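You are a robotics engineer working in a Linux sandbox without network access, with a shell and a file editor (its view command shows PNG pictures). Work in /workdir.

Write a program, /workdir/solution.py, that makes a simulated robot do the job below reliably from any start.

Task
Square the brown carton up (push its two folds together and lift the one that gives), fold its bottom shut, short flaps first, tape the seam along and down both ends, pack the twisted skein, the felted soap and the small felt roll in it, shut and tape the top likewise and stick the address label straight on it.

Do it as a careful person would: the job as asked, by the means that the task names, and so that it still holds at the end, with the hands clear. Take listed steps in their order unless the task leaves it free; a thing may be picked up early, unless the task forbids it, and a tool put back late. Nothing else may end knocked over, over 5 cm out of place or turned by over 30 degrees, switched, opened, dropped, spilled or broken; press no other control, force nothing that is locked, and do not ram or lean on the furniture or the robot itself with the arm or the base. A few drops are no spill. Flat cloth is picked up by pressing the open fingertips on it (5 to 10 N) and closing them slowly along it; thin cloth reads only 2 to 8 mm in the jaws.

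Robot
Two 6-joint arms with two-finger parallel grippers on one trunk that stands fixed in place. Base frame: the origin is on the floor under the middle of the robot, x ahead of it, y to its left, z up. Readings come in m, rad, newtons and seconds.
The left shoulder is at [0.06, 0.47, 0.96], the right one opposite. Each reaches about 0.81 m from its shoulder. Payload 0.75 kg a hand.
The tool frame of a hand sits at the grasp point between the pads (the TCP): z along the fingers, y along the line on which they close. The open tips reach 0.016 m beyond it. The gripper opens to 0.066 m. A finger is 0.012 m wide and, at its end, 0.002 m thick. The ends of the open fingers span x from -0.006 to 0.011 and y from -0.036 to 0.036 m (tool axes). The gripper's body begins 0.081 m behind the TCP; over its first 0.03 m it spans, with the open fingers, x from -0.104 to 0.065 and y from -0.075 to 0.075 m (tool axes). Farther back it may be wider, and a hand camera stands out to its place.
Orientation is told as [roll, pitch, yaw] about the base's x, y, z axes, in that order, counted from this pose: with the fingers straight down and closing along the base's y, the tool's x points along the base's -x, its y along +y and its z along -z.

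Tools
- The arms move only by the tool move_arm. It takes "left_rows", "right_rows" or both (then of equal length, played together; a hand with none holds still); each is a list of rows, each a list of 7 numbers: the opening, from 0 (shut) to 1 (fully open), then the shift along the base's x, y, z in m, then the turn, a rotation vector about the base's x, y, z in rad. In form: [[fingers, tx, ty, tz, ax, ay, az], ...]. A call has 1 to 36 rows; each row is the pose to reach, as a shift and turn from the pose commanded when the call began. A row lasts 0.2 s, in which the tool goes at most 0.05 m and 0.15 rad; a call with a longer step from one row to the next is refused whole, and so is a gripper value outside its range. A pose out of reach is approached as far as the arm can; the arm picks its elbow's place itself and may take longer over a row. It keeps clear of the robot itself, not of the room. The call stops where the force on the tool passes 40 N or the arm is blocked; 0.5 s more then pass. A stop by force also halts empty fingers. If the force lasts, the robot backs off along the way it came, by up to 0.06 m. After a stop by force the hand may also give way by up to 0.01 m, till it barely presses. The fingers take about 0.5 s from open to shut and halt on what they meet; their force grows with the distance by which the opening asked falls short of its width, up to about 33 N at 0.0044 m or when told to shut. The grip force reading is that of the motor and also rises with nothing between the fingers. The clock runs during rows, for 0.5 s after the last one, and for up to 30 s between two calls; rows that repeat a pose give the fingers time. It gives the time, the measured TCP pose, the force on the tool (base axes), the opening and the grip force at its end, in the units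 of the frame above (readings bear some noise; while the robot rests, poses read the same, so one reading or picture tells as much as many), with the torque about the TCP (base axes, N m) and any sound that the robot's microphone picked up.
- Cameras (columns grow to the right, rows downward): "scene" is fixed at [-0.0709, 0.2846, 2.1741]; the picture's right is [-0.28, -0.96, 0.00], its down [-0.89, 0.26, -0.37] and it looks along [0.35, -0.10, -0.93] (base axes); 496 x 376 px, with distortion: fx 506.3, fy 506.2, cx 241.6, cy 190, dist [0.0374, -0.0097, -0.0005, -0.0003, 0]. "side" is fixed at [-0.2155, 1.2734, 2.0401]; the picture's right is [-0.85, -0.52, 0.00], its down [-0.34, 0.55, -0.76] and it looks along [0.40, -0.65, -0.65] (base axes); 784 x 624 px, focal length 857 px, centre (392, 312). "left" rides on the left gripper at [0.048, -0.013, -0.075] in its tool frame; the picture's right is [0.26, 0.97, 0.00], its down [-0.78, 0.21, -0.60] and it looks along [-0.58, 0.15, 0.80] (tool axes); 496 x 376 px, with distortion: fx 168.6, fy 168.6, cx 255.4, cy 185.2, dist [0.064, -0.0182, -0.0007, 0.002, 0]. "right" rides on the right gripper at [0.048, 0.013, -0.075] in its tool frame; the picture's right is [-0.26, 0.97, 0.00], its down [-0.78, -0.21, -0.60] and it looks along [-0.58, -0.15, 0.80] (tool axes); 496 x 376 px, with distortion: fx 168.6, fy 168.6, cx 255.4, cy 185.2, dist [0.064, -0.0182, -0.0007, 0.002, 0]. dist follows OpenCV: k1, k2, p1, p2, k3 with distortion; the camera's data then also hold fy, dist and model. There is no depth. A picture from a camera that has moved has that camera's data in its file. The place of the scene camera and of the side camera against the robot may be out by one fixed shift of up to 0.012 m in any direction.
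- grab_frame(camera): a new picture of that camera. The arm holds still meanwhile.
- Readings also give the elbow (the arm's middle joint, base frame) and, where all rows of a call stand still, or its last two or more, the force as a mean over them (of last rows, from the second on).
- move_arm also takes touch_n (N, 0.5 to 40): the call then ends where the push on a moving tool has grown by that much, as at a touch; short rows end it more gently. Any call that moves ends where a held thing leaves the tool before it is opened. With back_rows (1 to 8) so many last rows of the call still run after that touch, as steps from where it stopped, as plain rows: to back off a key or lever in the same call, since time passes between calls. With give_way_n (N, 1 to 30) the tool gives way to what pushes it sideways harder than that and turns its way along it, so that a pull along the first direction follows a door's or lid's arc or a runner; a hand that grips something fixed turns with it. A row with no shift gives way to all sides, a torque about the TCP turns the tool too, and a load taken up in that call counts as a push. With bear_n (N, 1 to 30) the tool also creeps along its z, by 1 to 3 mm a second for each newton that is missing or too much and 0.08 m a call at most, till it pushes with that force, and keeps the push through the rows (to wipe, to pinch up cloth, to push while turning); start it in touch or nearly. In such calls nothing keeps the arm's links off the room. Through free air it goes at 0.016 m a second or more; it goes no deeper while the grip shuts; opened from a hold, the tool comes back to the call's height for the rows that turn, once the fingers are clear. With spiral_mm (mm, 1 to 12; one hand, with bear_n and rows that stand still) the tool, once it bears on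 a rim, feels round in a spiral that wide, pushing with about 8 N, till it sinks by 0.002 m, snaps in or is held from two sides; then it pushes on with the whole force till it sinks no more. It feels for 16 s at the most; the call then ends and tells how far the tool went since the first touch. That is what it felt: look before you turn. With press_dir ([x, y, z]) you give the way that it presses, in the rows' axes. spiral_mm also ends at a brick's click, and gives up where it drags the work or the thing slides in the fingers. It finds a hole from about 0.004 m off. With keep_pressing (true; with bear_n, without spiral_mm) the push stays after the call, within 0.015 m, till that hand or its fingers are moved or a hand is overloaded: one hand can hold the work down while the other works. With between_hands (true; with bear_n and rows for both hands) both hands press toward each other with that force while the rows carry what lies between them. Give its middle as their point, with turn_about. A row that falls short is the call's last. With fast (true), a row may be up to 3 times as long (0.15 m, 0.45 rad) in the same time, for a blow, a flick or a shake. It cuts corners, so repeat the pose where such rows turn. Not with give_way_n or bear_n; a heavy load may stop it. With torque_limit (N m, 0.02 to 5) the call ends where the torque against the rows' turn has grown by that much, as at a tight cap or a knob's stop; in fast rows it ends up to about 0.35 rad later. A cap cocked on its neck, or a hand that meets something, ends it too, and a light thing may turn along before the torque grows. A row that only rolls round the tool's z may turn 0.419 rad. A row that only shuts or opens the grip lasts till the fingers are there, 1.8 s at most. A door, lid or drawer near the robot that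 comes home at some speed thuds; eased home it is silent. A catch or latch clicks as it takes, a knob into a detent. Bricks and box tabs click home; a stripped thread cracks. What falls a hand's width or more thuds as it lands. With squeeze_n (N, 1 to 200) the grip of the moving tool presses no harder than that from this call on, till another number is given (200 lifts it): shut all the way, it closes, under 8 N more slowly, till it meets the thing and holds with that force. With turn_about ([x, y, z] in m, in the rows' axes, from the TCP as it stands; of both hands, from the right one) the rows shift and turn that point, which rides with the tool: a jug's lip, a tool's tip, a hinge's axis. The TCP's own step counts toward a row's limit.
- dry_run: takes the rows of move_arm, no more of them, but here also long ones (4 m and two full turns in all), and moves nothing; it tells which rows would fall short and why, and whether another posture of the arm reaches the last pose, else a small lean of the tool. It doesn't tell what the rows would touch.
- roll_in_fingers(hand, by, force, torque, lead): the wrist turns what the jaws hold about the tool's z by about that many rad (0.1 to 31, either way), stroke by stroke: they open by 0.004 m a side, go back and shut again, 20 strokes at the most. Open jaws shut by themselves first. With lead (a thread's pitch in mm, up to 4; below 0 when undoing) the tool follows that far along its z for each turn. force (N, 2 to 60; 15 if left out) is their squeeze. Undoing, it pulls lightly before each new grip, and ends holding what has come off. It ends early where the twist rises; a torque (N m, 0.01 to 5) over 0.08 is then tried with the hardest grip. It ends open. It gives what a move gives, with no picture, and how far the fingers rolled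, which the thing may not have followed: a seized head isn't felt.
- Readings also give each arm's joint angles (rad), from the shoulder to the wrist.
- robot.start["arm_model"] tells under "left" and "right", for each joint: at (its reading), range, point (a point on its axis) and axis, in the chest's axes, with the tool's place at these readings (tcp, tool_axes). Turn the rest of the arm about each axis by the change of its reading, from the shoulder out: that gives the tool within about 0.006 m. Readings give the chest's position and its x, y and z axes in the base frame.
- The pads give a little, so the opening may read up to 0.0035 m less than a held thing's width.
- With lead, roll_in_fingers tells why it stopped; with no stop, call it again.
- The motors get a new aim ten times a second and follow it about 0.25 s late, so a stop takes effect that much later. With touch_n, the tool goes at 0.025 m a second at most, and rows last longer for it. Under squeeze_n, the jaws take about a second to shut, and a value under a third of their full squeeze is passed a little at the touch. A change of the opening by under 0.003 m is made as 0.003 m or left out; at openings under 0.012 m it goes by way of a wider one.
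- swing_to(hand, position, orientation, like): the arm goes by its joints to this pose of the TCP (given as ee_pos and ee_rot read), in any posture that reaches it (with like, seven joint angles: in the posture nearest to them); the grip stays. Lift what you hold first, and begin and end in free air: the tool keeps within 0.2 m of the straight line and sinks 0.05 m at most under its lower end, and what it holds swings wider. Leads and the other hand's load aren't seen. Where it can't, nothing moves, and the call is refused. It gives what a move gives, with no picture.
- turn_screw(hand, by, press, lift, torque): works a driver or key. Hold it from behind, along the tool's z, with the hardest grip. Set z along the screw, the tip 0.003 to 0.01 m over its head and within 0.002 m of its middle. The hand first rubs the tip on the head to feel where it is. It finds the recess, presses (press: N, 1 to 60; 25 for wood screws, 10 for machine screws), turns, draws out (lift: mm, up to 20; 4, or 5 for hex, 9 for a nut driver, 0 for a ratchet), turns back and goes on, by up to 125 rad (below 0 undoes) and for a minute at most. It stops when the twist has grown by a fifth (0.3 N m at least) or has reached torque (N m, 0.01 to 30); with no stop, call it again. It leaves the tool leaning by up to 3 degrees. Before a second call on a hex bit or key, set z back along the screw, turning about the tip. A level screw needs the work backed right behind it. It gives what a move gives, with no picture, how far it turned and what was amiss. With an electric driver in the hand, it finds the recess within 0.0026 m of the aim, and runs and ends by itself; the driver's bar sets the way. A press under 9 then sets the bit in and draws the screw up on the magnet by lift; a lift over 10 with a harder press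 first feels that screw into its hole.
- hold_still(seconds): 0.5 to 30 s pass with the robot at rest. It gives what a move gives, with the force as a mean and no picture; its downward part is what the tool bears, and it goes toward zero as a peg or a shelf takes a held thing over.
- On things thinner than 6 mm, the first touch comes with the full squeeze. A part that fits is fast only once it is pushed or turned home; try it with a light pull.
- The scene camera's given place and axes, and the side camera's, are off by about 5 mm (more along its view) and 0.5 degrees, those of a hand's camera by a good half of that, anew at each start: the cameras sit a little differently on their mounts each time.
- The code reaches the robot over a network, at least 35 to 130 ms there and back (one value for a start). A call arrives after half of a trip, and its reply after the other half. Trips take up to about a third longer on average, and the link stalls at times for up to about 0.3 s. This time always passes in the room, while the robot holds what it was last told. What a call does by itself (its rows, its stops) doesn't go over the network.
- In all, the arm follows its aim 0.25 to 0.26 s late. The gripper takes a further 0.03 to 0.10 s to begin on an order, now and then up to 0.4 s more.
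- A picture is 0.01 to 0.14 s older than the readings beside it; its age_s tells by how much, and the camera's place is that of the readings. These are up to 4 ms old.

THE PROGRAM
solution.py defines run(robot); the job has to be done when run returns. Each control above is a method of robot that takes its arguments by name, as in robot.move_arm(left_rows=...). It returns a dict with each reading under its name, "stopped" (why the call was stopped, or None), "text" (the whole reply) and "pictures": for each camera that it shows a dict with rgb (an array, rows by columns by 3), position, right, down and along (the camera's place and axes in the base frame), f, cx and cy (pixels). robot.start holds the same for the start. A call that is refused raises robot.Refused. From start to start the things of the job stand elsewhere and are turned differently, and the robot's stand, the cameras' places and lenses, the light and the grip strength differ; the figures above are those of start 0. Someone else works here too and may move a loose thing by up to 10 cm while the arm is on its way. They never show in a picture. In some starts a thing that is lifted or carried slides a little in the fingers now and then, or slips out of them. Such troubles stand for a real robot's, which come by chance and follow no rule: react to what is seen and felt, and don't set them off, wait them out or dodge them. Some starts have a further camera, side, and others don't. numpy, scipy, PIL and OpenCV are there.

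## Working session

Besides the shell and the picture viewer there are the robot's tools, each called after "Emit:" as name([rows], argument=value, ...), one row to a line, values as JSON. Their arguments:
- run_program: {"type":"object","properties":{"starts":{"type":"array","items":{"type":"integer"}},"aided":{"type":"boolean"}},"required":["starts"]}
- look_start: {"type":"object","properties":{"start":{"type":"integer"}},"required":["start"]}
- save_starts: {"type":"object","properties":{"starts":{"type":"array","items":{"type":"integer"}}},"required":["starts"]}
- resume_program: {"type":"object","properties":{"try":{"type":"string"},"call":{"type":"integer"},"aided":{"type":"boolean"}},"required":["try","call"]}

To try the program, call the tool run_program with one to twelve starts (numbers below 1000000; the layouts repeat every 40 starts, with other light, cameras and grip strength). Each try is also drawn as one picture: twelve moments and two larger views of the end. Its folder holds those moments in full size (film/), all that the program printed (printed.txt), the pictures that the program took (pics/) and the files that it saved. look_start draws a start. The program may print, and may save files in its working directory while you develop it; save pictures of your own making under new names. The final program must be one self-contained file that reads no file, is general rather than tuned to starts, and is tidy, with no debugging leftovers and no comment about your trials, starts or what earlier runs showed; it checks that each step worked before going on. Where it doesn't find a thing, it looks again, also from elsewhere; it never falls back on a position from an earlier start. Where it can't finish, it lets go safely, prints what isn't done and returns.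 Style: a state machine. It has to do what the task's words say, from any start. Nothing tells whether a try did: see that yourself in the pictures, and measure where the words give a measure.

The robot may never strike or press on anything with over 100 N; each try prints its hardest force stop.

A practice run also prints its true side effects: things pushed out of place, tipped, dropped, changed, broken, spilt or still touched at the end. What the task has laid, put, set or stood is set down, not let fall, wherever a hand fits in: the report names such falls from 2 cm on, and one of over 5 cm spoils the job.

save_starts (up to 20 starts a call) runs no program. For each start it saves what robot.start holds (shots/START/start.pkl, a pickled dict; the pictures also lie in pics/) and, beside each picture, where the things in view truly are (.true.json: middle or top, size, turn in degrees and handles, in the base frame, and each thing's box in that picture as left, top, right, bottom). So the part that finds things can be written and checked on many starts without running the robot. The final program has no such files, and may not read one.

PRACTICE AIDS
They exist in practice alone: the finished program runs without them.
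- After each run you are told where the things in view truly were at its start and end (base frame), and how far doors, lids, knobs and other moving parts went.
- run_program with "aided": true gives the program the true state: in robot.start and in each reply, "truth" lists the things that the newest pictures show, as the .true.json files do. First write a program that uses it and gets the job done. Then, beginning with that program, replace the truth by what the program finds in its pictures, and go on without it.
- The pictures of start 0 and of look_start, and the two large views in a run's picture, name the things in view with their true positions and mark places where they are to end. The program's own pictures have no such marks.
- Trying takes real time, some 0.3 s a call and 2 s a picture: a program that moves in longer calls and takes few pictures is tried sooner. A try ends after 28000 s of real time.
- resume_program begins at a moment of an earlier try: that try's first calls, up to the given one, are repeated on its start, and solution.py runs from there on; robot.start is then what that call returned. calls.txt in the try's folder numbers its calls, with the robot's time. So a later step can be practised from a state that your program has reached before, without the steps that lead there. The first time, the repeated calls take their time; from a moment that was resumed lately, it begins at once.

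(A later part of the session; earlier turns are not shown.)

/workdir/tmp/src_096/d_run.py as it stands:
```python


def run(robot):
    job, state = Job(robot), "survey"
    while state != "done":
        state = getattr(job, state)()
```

```bash
cd /workdir && tail -c +29001 dev/src/c_job.py | head -c 29000
```

```text
  return [(arc[0][0] - 0.06 * inward + 0.02 * Z, axes, grip, NONE), (arc[0][0] - 0.025 * inward, axes)] + arc

    def true_up(self):
        """Take a short flap in each hand, and bring the walls square while the carton slides to lie between the arms."""
        after, grasps = Carton(self.carton.pose, *self.berth(-80, 0.02)), {}

        def onward(flap, *grasp):
            stages = [Carton(after.pose, *numbers) for numbers in np.linspace(self.carton.numbers[:4], after.numbers[:4], 5)]
            return [stage.pinched(flap, 0, *grasp) for stage in stages] + [after.pinched(flap, 8, *grasp)]

        for arm, flap, side in ((self.L, NEAR, -1), (self.R, FAR, 1)):
            options = [(0.02 * abs(tilt - 10), *grasp, flap, *grasp) for tilt in (-10, 0, 10, 20, 30, 42)
                       for grasp in [(0.025 * side, tilt * side, 90 - 90 * side)]]
            _, *grasps[arm] = self.pinch(arm, flap, options, lambda p, R, *grasp: onward(*grasp))
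            if arm is self.L and self.carton.yaw > -32:
                self.carry(arm, after.numbers[:3])
                self.watch(self.R)
        ways = {arm: onward(*grasp) for arm, grasp in grasps.items()}
        after.flaps[:] = self.carton.flaps
        self.expect(after)
        self.go({arm: [(*pose, None, -1.5 * Z) for pose in way] for arm, way in ways.items()}, step=0.012)
        self.hands.jaws(ways, 0.45, NONE)

    def fold_short(self):
        """Push both short flaps in at once, so that the pushes cancel."""
        def push(flap):
            inward, way = carton.crease(flap)[2], []
            for angle in range(0, 101, 10):
                axes = rot(np.cross(inward, Z), ramp(angle, 0, 60, 5, 25)) @ lean(carton.yaw + 90, 10)
                point = carton.on_flap(flap, angle, 0.052, 0.002) + 0.025 * heading(carton.yaw + 90)
                way.append(tip_at(point + 0.015 * axes[:, 1] * np.sign(axes[:, 1] @ inward), axes, 0.45,
                                  ramp(angle, 0, 30, 0, 4) * (cos(angle) * inward - sin(angle) * Z)))
            return way

        fresh = max(self.carton.flaps[[FAR, NEAR]]) < 14
        if fresh:
            self.true_up()
        carton = self.carton
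        ways = {self.L: push(NEAR), self.R: push(FAR)}
        if not fresh:
            self.hands.travel({arm: (way[0][0] + 0.05 * Z, *way[0][1:]) for arm, way in ways.items()})
            self.confirm()
        self.go(ways, step=0.01)
        carton.flaps[[FAR, NEAR]] = 60, 100
        self.leave_flap(self.R, FAR)
        self.watch(flaps=[FAR])
        if carton.flaps[FAR] > 40:
            return "crease_far"
        self.leave_flap(self.L, NEAR)
        self.inspect()
        return "spread"

    def leave_flap(self, arm, flap):
        inward = self.carton.crease(flap)[2]
        self.go({arm: [(arm.aim[0] + up * Z - out * inward, None, None, NONE) for up, out in ((0.055, 0.03), (0.1, 0.1))]}, step=0.02)

    def crease_far(self):
        """Pinch the far flap well down toward its wall, so that it stays shut by itself."""
        R, carton = self.R, self.carton
        middle, _, inward, _ = carton.crease(FAR)

        def press(tilt):
            return [tip_at(middle + (inside - 0.036) * inward + 0.028 * heading(carton.yaw + 90) + z * Z, lean(carton.yaw + 90, tilt), 1)
                    for inside, z in ((0.03, 0.11), (0.035, 0.05), (0.046, 0.015), (0.046, -0.006), (0.042, -0.028))]

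        way = press(*self.hands.enter(R, [(0.02 * tilt, tilt) for tilt in (6, 12, 18, 26)], press, ["carton"]))
        self.go({R: way[1]}, free=True)
        self.go({R: way[2:]}, step=0.01)
        self.go({R: [(R.aim[0] - 0.002 * inward, None, grip) for grip in (0.8, 0.6, 0.4)]})
        self.hands.jaws([R], 0.24 if self.visits["crease_far"] == 1 else 0)
        self.hands.jaws([R], 1)
        self.go({R: way[0]}, step=0.02)
        self.leave_flap(self.L, NEAR)
        carton.flaps[[FAR, NEAR]] = 100, 60
        return self.inspect()

    def fold_near(self):
        """Slide the carton to where it is taped; there one finger keeps the near flap down and the other backs the left wall."""
        L, R = self.L, self.R
        if self.carton.flaps[RIGHT] <= HALF_SHUT:
            self.hold(R, -0.035, self.taping_berth())
        carton, seam, left = self.carton, heading(self.carton.yaw), heading(self.carton.yaw + 90)
        way = self.push_short(NEAR, np.linspace(25, 102, 7), 0.077, 35, 1, 2.5)
        self.hands.travel({L: (way[0][0] - 0.02 * seam, *way[0][1:])})
        self.go({L: (way[1][0] - 0.02 * seam,)}, free=True)
        self.go({L: way[2:] + [(way[-1][0] - 0.033 * (1 - grip) * left, None, grip) for grip in (0.85, 0.7, 0.55, 0.44)]}, step=0.01)
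        carton.flaps[NEAR] = 100
        self.let_go(R)
        self.watch(R, flaps=[NEAR])
        if carton.flaps[NEAR] < 60 or norm(L.tip - carton.on_flap(NEAR, 100, 0.05) - 0.0585 * left) > 0.02:
            raise Trouble("the near flap has not gone down")
        return "fold_right"

    def fold_right(self):
        """Fold the right long flap over the short ones, pushing against the left hand."""
        L, R, carton = self.L, self.R, self.carton
        inward, angles = carton.crease(RIGHT)[2], np.linspace(min(0.0, carton.flaps[RIGHT]), 90, 10)

        def push(skew, tilt, roll):
            axes = lean(azimuth(inward) + skew, tilt, roll)
            shift = -0.038 * heading(carton.yaw) - 0.034 * axes[:, 1] * np.sign(axes[2, 1])
            arc = [tip_at(carton.on_flap(RIGHT, angle, ramp(angle, 45, 90, 0.056, 0.045), 0.004) + shift, axes, 1,
                          5 * cos(angle) * inward - np.interp(angle, [0, 45, 90], [2, 5, 12]) * Z) for angle in angles]
            return [(arc[0][0] - 0.05 * inward + 0.02 * Z, axes, 1), (arc[0][0] - 0.03 * inward, axes)] + arc

        options = [(0.02 * abs(skew) + 0.02 * abs(tilt - 45), skew, tilt, roll) for skew in (0, 12, 24) for tilt in (35, 45, 55) for roll in (90, -90)]
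        way = push(*self.hands.enter(R, options, push))
        self.go({R: way[1]}, free=True)
        self.go({R: way[2:], L: [(None, None, None, -4.5 * cos(angle) * inward - 2.5 * Z) for angle in angles]}, step=0.012)
        carton.flaps[RIGHT] = 90
        self.watch(flaps=[RIGHT])
        if carton.flaps[RIGHT] < 50 or R.p[2] > R.aim[0][2] + 0.012:
            raise Trouble("the right flap has not gone down")
        return "fold_left"

    def fold_left(self):
        """Fold the left long flap, and hold both long flaps down with the left hand."""
        L, R, carton = self.L, self.R, self.carton
        inward, axes = carton.crease(LEFT)[2], lean(carton.yaw, 35)

        def straddle(angle):
            grip = ramp(angle, 60, 90, 1, 0.8)
            point = carton.on_flap(LEFT, angle, ramp(angle, 0, 90, 0.055, 0.048), 0.0025) - 0.07 * heading(carton.yaw)
            return tip_at(point + 0.033 * grip * inward, axes, grip,
                          ramp(angle, 0, 20, 0, 6) * cos(angle) * inward - np.interp(angle, [0, 60, 90], [0, 6, 16]) * Z)

        way = [straddle(angle) for angle in (0, 10, 20, 30, 45, 55, 65, 75, 85, 90) if angle > min(carton.flaps[LEFT], 90) - 15]
        if carton.flaps[LEFT] > HALF_SHUT:
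            self.hands.travel({L: (way[0][0] + 0.04 * Z, axes, 1)})
        else:
            self.go({L: [(L.aim[0] + 0.025 * Z - 0.004 * inward, None, None, NONE), (L.aim[0] + 0.05 * Z - 0.006 * inward, axes, 1)]}, step=0.015)
        self.go({L: way}, step=0.01)
        self.go({R: [(R.p + 0.03 * Z, None, None, NONE), (R.p + 0.08 * Z + 0.06 * inward,)]})
        carton.flaps[:] = 90
        self.watch(R, flaps=[LEFT, RIGHT])
        if min(carton.flaps[[LEFT, RIGHT]]) < 40 or L.tip[2] > carton.top[2] + 0.009:
            raise Trouble("the long flaps have not gone down")
        return "take_gun"

    # ------------------------------------------------------------ taping

    def to_handle(self, tilt, skew):
        """The way down to the tape gun's handle."""
        place = self.places["gun"]
        p, axes = level(place, TABLE + 0.029) + rot(Z, place[2]) @ HANDLE, lean(place[2] + skew, tilt, 180)
        return [(p + 0.13 * Z, axes), (p + 0.04 * Z, axes), (p, axes)]

    def seat_cost(self, seat):
        return self.R.rate(self.taping(seat))[0]

    def take_gun(self):
        R = self.R
        options = [(self.seat_cost(gun_seat(tilt)) + 0.04 * abs(skew), tilt, skew) for tilt in range(25, 41, 5) for skew in (-6, -3, 0, 3, 6)]
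        way = self.reach_for(R, "gun", options, self.to_handle)
        self.go({R: (*way[1], 1)}, free=True)
        self.go({R: way[2]}, step=0.012)
        self.hands.jaws([R], 0)
        if not 0.018 < R.width < 0.026:
            self.let_go(R)
            return "take_gun"
        self.taken(R, "gun", way)
        self.seat = gun_seat(math.degrees(math.acos(-R.R[2, 2])))
        self.go({R: (*way[0], None, GUN_WEIGHT)}, step=0.015)
        return "right_gun"

    def right_gun(self):
        """A gun that has sagged in the fingers shortens the reach: it is set right against the carton's side."""
        R, right = self.R, heading(self.carton.yaw - 90)
        best = min(map(gun_seat, range(25, 46, 5)), key=self.seat_cost)

        def way(x, pitch):
            poses = [(self.gun_pose(seat, x, z, pitch), off) for seat, z, off in
                     ((self.seat, 0.04, 0.14), (self.seat, -0.025, 0.125), (self.seat, -0.025, 0.103), (best, -0.025, 0.1), (best, -0.02, 0.125), (best, 0.05, 0.125))]
            return [(p + off * right, *more) for (p, *more), off in poses]

        options = [(3 * abs(x - 0.04), x, pitch) for x in (0.0, 0.04, 0.08) for pitch in (-70, -90, -110, -130)]
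        self.seat_gun()
        chosen = self.hands.enter(R, options, way)
        for _ in range(3):
            self.seat_gun()
            if self.seat_cost(self.seat) < self.seat_cost(best) + 0.35 or self.seat[1][2, 0] < best[1][2, 0] + 0.07:
                break
            self.go({R: way(*chosen)}, step=0.012, swing=0.06)
        return "tape"

    def seat_gun(self):
        """Look how the gun sits in the right hand."""
        if self.R.width < 0.012:
            raise Trouble("the tape gun is not in the hand")
        seat, share = find_held_gun(self.eyes.look(self.R), self.R.p, self.R.R)
        origin, axes = self.seat = seat if share > 0.66 else self.seat
        self.R.load = np.array([(*(origin + axes @ part), radius) for part, radius in
                                ((HUB, 0.058), (ROLLER - 0.02 * X, 0.035), (HANDLE - 0.09 * X, 0.018))])

    @property
    def roller(self):
        return self.seat[0] + self.seat[1] @ ROLLER

    def gun_pose(self, seat, x, z, pitch, forward=0.0, down=0.0):
        seam = heading(self.carton.yaw)
        nose, side = sin(pitch) * Z - cos(pitch) * seam, np.cross(seam, Z)
        axes = np.column_stack([nose, np.cross(side, nose), side]) @ seat[1].T
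        return self.carton.top + x * seam + z * Z - axes @ (seat[0] + seat[1] @ ROLLER), axes, None, GUN_WEIGHT + forward * seam - down * Z

    def taping(self, seat):
        return [self.gun_pose(seat, *point) for point in sum(TO_THE_WALL + UP_THE_WALL + ONTO_THE_TOP + ALONG_THE_TOP + DOWN_THE_WALL, [])]

    def seat_under(self, push=0.0):
        """The gun twists in the fingers as it is pushed against a wall: its seat once that push has dropped to this."""
        now = self.R.push @ heading(self.carton.yaw)
        back = rot(Z, azimuth(self.seat[1][:, 0]) * (min(push / now, 1.0) - 1 if abs(now) > 1 else 0.0))
        return back @ self.seat[0], back @ self.seat[1]

    def roll_tape(self, stretches, *axes):
        """Lead the roller, steering it sideways and along these axes. Gives the number of rips heard as the tape unrolls."""
        self.hands.heard = ""
        for stretch in stretches:
            self.seat_gun()
            self.go({self.R: [self.gun_pose(self.seat_under(*point[3:4]), *point) for point in stretch]}, step=0.007)
            for axis in (heading(self.carton.yaw + 90), *axes):
                self.R.steer(axis, self.roller)
        return self.hands.heard.count("rip")

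    def start_tape(self):
        """Press the roller on the far wall, harder and harder till the tape takes, and roll it up. Tells whether it took."""
        self.roll_tape(TO_THE_WALL)
        for effort in EFFORTS:
            foot, climb = harder(UP_THE_WALL, effort)
            if self.roll_tape([foot]):
                break
        return self.roll_tape([climb] + ONTO_THE_TOP) >= 2

    def end_tape(self):
        """Roll down the near wall, and again harder till the tape takes there too."""
        return any(self.roll_tape(harder(DOWN_THE_WALL, effort), Z) >= 2 for effort in EFFORTS)

    def steady(self):
        """Press the shut carton down with the left hand, beside the seam."""
        inward = self.carton.crease(LEFT)[2]

        def press(roll):
            point, axes = self.carton.top - 0.047 * inward + 0.015 * heading(self.carton.yaw), lean(azimuth(inward), 45, roll)
            return [tip_at(point + 0.05 * Z - 0.02 * inward, axes, 0, NONE), tip_at(point + 0.012 * Z, axes), tip_at(point, axes, 0, -12 * Z)]

        way = press(*self.hands.enter(self.L, [(0.0, roll) for roll in (90, -90)], press))
        self.go({self.L: way[1]}, free=True)
        self.go({self.L: way[2]}, step=0.006)

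    def tape(self):
        """Roll tape up the far wall, along the seam and down the near wall, and tear it off over the blade.

        The left hand holds the flaps down till the tape does, and then steps aside.
        """
        L, R, left = self.L, self.R, heading(self.carton.yaw + 90)
        self.hands.enter(R, [(0.0,)], lambda: self.taping(self.seat), ["carton", "hand"])
        laid = self.start_tape()
        if laid and L.grip:
            self.go({L: [(L.p + 0.04 * Z, None, None, NONE), (L.p + 0.05 * Z + 0.1 * left,)]}, step=0.02)
            self.steady()
        laid = laid and self.roll_tape(ALONG_THE_TOP) >= 4 and self.end_tape()
        x, _, z = (R.p + R.R @ self.roller - self.carton.top) @ rot(Z, self.carton.yaw)
        self.go({R: [self.gun_pose(self.seat, 1.3 * x, z + 0.015, ramp(x, -0.12, 0.12, -130, -95)),
                     self.gun_pose(self.seat, 1.25 * x, z + 0.14, -110)]}, step=0.012)
        if not laid and self.visits["tape"] % 2:
            return "right_gun"
        self.go({L: [(L.p + 0.03 * Z, None, None, NONE), (L.p + 0.06 * Z + 0.08 * left, None, 1)]}, step=0.02)
        return "put_gun"

    def put_gun(self):
        self.seat_gun()
        self.put_back(self.R)
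        return "check_tape"

    def check_tape(self):
        """Look at the seam and at both end walls; where tape is missing, another strip is laid."""
        carton = self.carton
        self.watch(self.L, self.R, flaps=[LEFT, RIGHT])
        self.hands.travel({arm: self.lookout(arm, carton.top - 0.04 * Z, bearing, 33, 0.26) for arm, bearing in ((self.L, 125), (self.R, 62))})
        shown = carton.tape_shown(self.eyes.look_all())
        if (shown[np.isfinite(shown)] < 0.22).any():
            return "fold_left"
        self.taped.add(carton.pose)
        self.visits.clear()
        carton.flaps[:] = 90
        return self.next_step()

    # ------------------------------------------------------------ turning the carton over

    def tip_over(self):
        """Take the carton between both hands and turn it onto its far end."""
        carton, after = self.carton, Carton("on end", *self.berth(0, 0.05))

        def turned(arm, spin, slant):
            inward = heading(carton.yaw - 90 * arm.side)
            axes = rot(heading(carton.yaw + 90), -spin) @ lean(azimuth(inward), 90 - slant)
            p = tip_at(carton.middle - 0.05 * heading(carton.yaw) - 0.0735 * inward + 0.009 * Z, axes)[0]
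            poses = self.swing(p, axes, after, (0.138, 0.162, 0.176, 0.179, 0.171, 0.153, 0.125), -1)
            pushes = [10 * heading(yaw - 90 * arm.side) for yaw in np.linspace(carton.yaw, after.yaw, len(poses))]
            end, last, out = poses[-1][0] - 0.019 * Z, poses[-1][1], -unit(pushes[-1])
            return ([(p - 0.05 * inward + 0.05 * Z, axes, 0.7, NONE), (p - 0.025 * inward, axes), (p - 0.003 * inward, axes), (p, axes, 0.7, pushes[0])]
                    + [(*pose, None, push) for pose, push in zip(poses, pushes)]
                    + [(end, last), (end, last, None, NONE), (end + 0.03 * out, last), (end + 0.05 * out + 0.07 * Z, last)])

        ways, options = {}, [(0.03 * abs(slant - 7), spin, slant) for spin in (30, 45, 65, 85) for slant in (3, 7, 12)]
        for arm in (self.L, self.R):
            ways[arm] = turned(arm, *self.hands.enter(arm, options, lambda *chosen: turned(arm, *chosen), ["carton", "hand"]))
        self.confirm()
        self.go({arm: way[1] for arm, way in ways.items()}, free=True)
        self.expect(after)
        for part, step in ((slice(2, 4), 0.01), (slice(4, -4), 0.02), (slice(-4, -1), 0.008), (slice(-1, None), 0.03)):
            self.go({arm: way[part] for arm, way in ways.items()}, step=step)
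        return self.inspect()

    def set_upright(self):
        """Take the left flap and stand the carton on its taped bottom."""
        goals = {yaw: Carton("upright", *self.berth(yaw, self.packing_y)) for yaw in (-20, -10, 0, 10)}

        def onward(p, R, yaw):
            return self.swing(p, R, goals[yaw], (0.109, 0.135, 0.145, 0.142, 0.13, 0.112, 0.088, 0.052))

        options = [(0.01 * abs(tilt - 40) + 0.01 * abs(yaw + 20), 0.015, -tilt, roll, yaw)
                   for tilt in (20, 30, 40) for roll in (0, 180) for yaw in goals]
        way, yaw = self.pinch(self.L, LEFT, options, onward)
        self.set_down(self.L, way, goals[yaw])
        self.let_go(self.L)
        return self.inspect()

    # ------------------------------------------------------------ packing

    def both_sides(self, way_for):
        """Lead each hand along its way for the long flap on its side, both at once, so that their pushes cancel."""
        ways, options = {}, [(0.01 * abs(tilt - 15), tilt, roll) for tilt in (5, 15, 25, 35, 45) for roll in (0, 180)]
        for arm, flap in ((self.L, LEFT), (self.R, RIGHT)):
            ways[arm] = way_for(flap, *self.hands.enter(arm, options, lambda *chosen: way_for(flap, *chosen), ["carton", "hand"]))
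        self.confirm()
        self.go({arm: way[1] for arm, way in ways.items()}, free=True)
        self.go({arm: way[2:-1] for arm, way in ways.items()}, step=0.01)
        self.go({arm: way[-1] for arm, way in ways.items()})

    def spread(self):
        """Bend both long flaps outward, so that a hand fits between them, or else a short flap."""
        carton, limit = self.carton, -80 if self.to_pack else -20

        def bend(flap, tilt, roll):
            inward = carton.crease(flap)[2]
            axes = rot(np.cross(inward, Z), 20) @ lean(carton.yaw, tilt, roll)
            finger = 0.033 * axes[:, 1] * np.sign(axes[:, 1] @ inward)
            arc = [tip_at(carton.on_flap(flap, angle, 0.046, -0.002) - finger, axes, 1, 6 * (sin(angle) * Z - cos(angle) * inward))
                   for angle in np.linspace(carton.flaps[flap], limit, 7)]
            return ([(arc[0][0] + 0.02 * inward + z * Z, axes, 1, NONE) for z in (0.07, 0)] + arc
                    + [(arc[1][0] + 0.008 * inward + z * Z, axes, 1, NONE) for z in (0.005, 0.07)])

        self.both_sides(bend)
        carton.flaps[[LEFT, RIGHT]] = limit / 2
        return self.inspect()

    def look_inside(self):
        """Note which things lie in the carton."""
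        carton = self.carton
        self.hands.travel({self.L: tip_at(carton.middle + 0.15 * Z - 0.01 * heading(carton.yaw), lean(carton.yaw - 10, 14, 180), 1)})
        view = self.eyes.look(self.L)
        floor = level(carton.middle, TABLE + 0.035) + np.array([rot(Z, carton.yaw) @ vec(x, y, 0) for x in np.linspace(-0.1, 0.1, 41)
                                                                for y in np.linspace(-0.065, 0.065, 27)])
        self.packed |= {name for name in ITEMS if (view.shows(PARTS[name][0][0], floor) > 0).sum() > 15}

    def grasp(self, name):
        """Shut the left hand on a thing to pack; tells whether it holds it."""
        L, (length, width, _) = self.L, SIZES[name]

        def take(turned, tilt):
            place, grip = self.places[name], min(1.0, (width + 0.022) / JAWS)
            return [tip_at(level(place, TABLE + z), lean(place[2] + turned, tilt), grip, NONE) for z in (0.11, 0.05, 0.007)]

        way = self.reach_for(L, name, [(0.03 * abs(tilt - 4), turned, tilt) for turned in (0, 180) for tilt in (-8, 4, 14)], take)
        self.go({L: way[1]}, free=True)
        self.hands.settle(L, within=0.002)
        self.go({L: way[2]}, step=0.01)
        self.hands.jaws([L], 0)
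        if not width - 0.014 < L.width < width + 0.005:
            self.hands.jaws([L], 1)
            self.go({L: way[0]})
            return False
        self.taken(L, name, way)
        L.load = np.array([(k * (length / 2 - 0.015), 0, 0.004, 0.028) for k in (-1, 0, 1)])
        return True

    def pick(self):
        """Take up the next thing that is not in the carton."""
        self.look_inside()
        if not self.to_pack:
            return self.inspect()
        if not self.grasp(self.to_pack[0]):
            return "pick"
        self.go({self.L: (self.L.aim[0] + 0.173 * Z,)}, step=0.015)
        return "stow"

    def stow(self):
        """Lay the thing into the carton: two go side by side, the third in the groove between them."""
        L, carton, name = self.L, self.carton, self.L.holds
        along, aside, high = ITEMS[name]
        bed, seam = level(carton.middle) + rot(Z, carton.yaw) @ vec(along, aside, 0), heading(carton.yaw)
        shaft = [tip_at(bed + k * (0.007 + along) * -seam + z * Z, rot(seam, 410 * aside * slant) @ lean(carton.yaw, tilt))
                 for k, z, slant, tilt in ((1, 0.215, 0, 22), (1, 0.14, 0, 14), (1, 0.09, 1, 10), (0, high + 0.01, 1, 2), (0, high, 1, 2))]
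        self.hands.travel({L: shaft[0]})
        self.confirm()
        self.go({L: shaft[1:3]}, step=0.02, free=True)
        self.go({L: shaft[3:]}, step=0.012)
        self.hands.lower(L, high - 0.015)
        self.hands.jaws([L], min(1.0, (SIZES[name][1] + 0.009) / JAWS))
        self.go({L: [(L.aim[0] + 0.035 * Z,)] + shaft[2::-1]}, step=0.015)
        return "pick"

    def gather(self):
        """Bend both long flaps in, so that they spring back upright."""
        carton = self.carton

        def bend(flap, tilt, roll):
            inward = carton.crease(flap)[2]
            axes = rot(np.cross(inward, Z), 24) @ lean(carton.yaw, tilt, roll)
            arc = [tip_at(carton.on_flap(flap, angle, 0.048, 0.004) + min(0.0, 0.03 * sin(angle)) * inward, axes, 0, 4 * inward)
                   for angle in np.linspace(carton.flaps[flap], -8 - 0.55 * carton.flaps[flap], 7)]
            return ([(arc[0][0] - 0.015 * inward + z * Z, axes, 0, NONE) for z in (0.07, 0)] + arc
                    + [(arc[-1][0] - 0.05 * inward, axes, 0, NONE), (arc[-1][0] - 0.06 * inward + 0.07 * Z, axes)])

        self.both_sides(bend)
        carton.flaps[[LEFT, RIGHT]] = AJAR
        return self.inspect()

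    # ------------------------------------------------------------ labelling

    def laying(self, toward, axes):
        """The way that sets the hanging end of the label on the carton and lowers the rest after it."""
        end = self.carton.top + 0.052 * heading(toward) - 0.024 * heading(self.carton.yaw + 90)
        return [tip_at(end - 0.092 * cos(angle) * heading(toward) + (0.095 * sin(angle) + up) * Z, rot(Z, toward) @ axes)
                for angle, up in ((45, 0.035), (45, 0), (30, 0), (15, 0), (4, 0))]

    def label_on_top(self):
        """The place of the label on the carton, if it lies there."""
        views = [self.eyes.look(arm) for arm in (self.L, self.R) if not arm.holds] + [self.eyes.look()]
        place, score = spot("label", views, self.carton.top, 0.06, self.carton.top[2] - PARTS["label"][0][1])
        return place if score > 0.5 and not self.R.holds else None

    def take_label(self):
        """Pinch the label's free edge and peel it off the dispenser."""
        R = self.R
        if R.holds:
            return "stick_label"

        def peel(skew, roll, turned):
            place, axes = self.places["label"], lean(0, 55, roll) @ rot(Y, skew)
            edge, back = level(place, TABLE + 0.081) - 0.044 * heading(place[2]), -rot(Z, place[2]) @ unit(level(axes[:, 2], 0) + 0.3 * X)
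            way = [tip_at(edge + far * back + up * Z, rot(Z, place[2]) @ axes) for far, up in ((0.06, 0.05), (0.04, 0), (0, 0), (0.01, 0.09))]
            return way + self.laying(self.carton.yaw + turned, axes)

        options = [(0.0003 * skew ** 2, skew, roll, turned) for skew in range(-60, 61, 15) for roll in (90, -90) for turned in (0, 180)]
        way = self.reach_for(R, "label", options, peel)
        self.go({R: (*way[1][:2], 0.7)}, free=True)
        self.hands.settle(R)
        self.go({R: way[2]}, step=0.008)
        self.hands.settle(R, within=0.002)
        self.hands.jaws([R], 0)
        R.holds, R.load, self.label_grip = "label", np.array([(0, 0, 0.075, 0.05)]), rot(Z, -self.places["label"][2]) @ R.R
        self.go({R: way[3]}, step=0.008)
        return "stick_label"

    def dab(self, point, tilt, roll):
        """The way of the left fingertips down onto a point of the carton's top and up again."""
        return [tip_at(point + z * Z, lean(self.carton.yaw - 90, tilt, roll), 0.6, push * Z) for z, push in ((0.025, 0), (0, -6), (0.025, 0))]

    def reach_top(self, point):
        options = [(0.02 * tilt, tilt, roll) for tilt in (15, 25, 35, 45) for roll in (0, 180)]
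        return self.hands.enter(self.L, options, lambda *pose: self.dab(point, *pose))

    def stick_label(self):
        """Lay the label along the seam, and hold it down while the right fingers slide off it."""
        L, R, carton = self.L, self.R, self.carton
        toward, = self.hands.enter(R, [(0.0, carton.yaw + turned) for turned in (0, 180)], lambda toward: self.laying(toward, self.label_grip))
        ahead, left = heading(toward), heading(carton.yaw + 90)
        self.hands.settle(R)
        self.confirm()
        self.go({R: self.laying(toward, self.label_grip)[1:]}, step=0.006)
        point = carton.top + 0.022 * ahead - 0.014 * left
        way = self.dab(point, *self.reach_top(point))
        self.go({L: way[1]}, step=0.005)
        self.hands.jaws([R], 0.15)
        self.go({R: (R.aim[0] - 0.04 * ahead,)}, step=0.004)
        self.go({R: (R.aim[0] - 0.02 * ahead - 0.08 * left + 0.05 * Z,), L: way[2]})
        return self.inspect()

    def press_label(self):
        """Press the label on all over, and see that it lies straight."""
        L, place = self.L, self.label_on_top()
        if place is not None:
            points = [level(place, self.carton.top[2]) + rot(Z, place[2]) @ vec(x, y, 0)
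                      for x, y in ((-0.025, 0.02), (-0.025, -0.02), (0.025, -0.02), (0.025, 0.02))]
            pose = self.reach_top(points[0])
            self.go({L: [step for point in points for step in self.dab(point, *pose)]}, step=0.008)
        self.watch(L, self.R)
        place = self.label_on_top()
        if place is None:
            return "take_label"
        self.labelled = abs(wrap(place[2] - self.carton.yaw, 180)) < 8
        return "done" if self.labelled else "give_up"
```

```bash
cd /workdir && tail -c +58001 dev/src/c_job.py; cat dev/src/d_run.py
```

```text
def run(robot):
    job, state = Job(robot), "survey"
    while state != "done":
        state = job.step(state)
```

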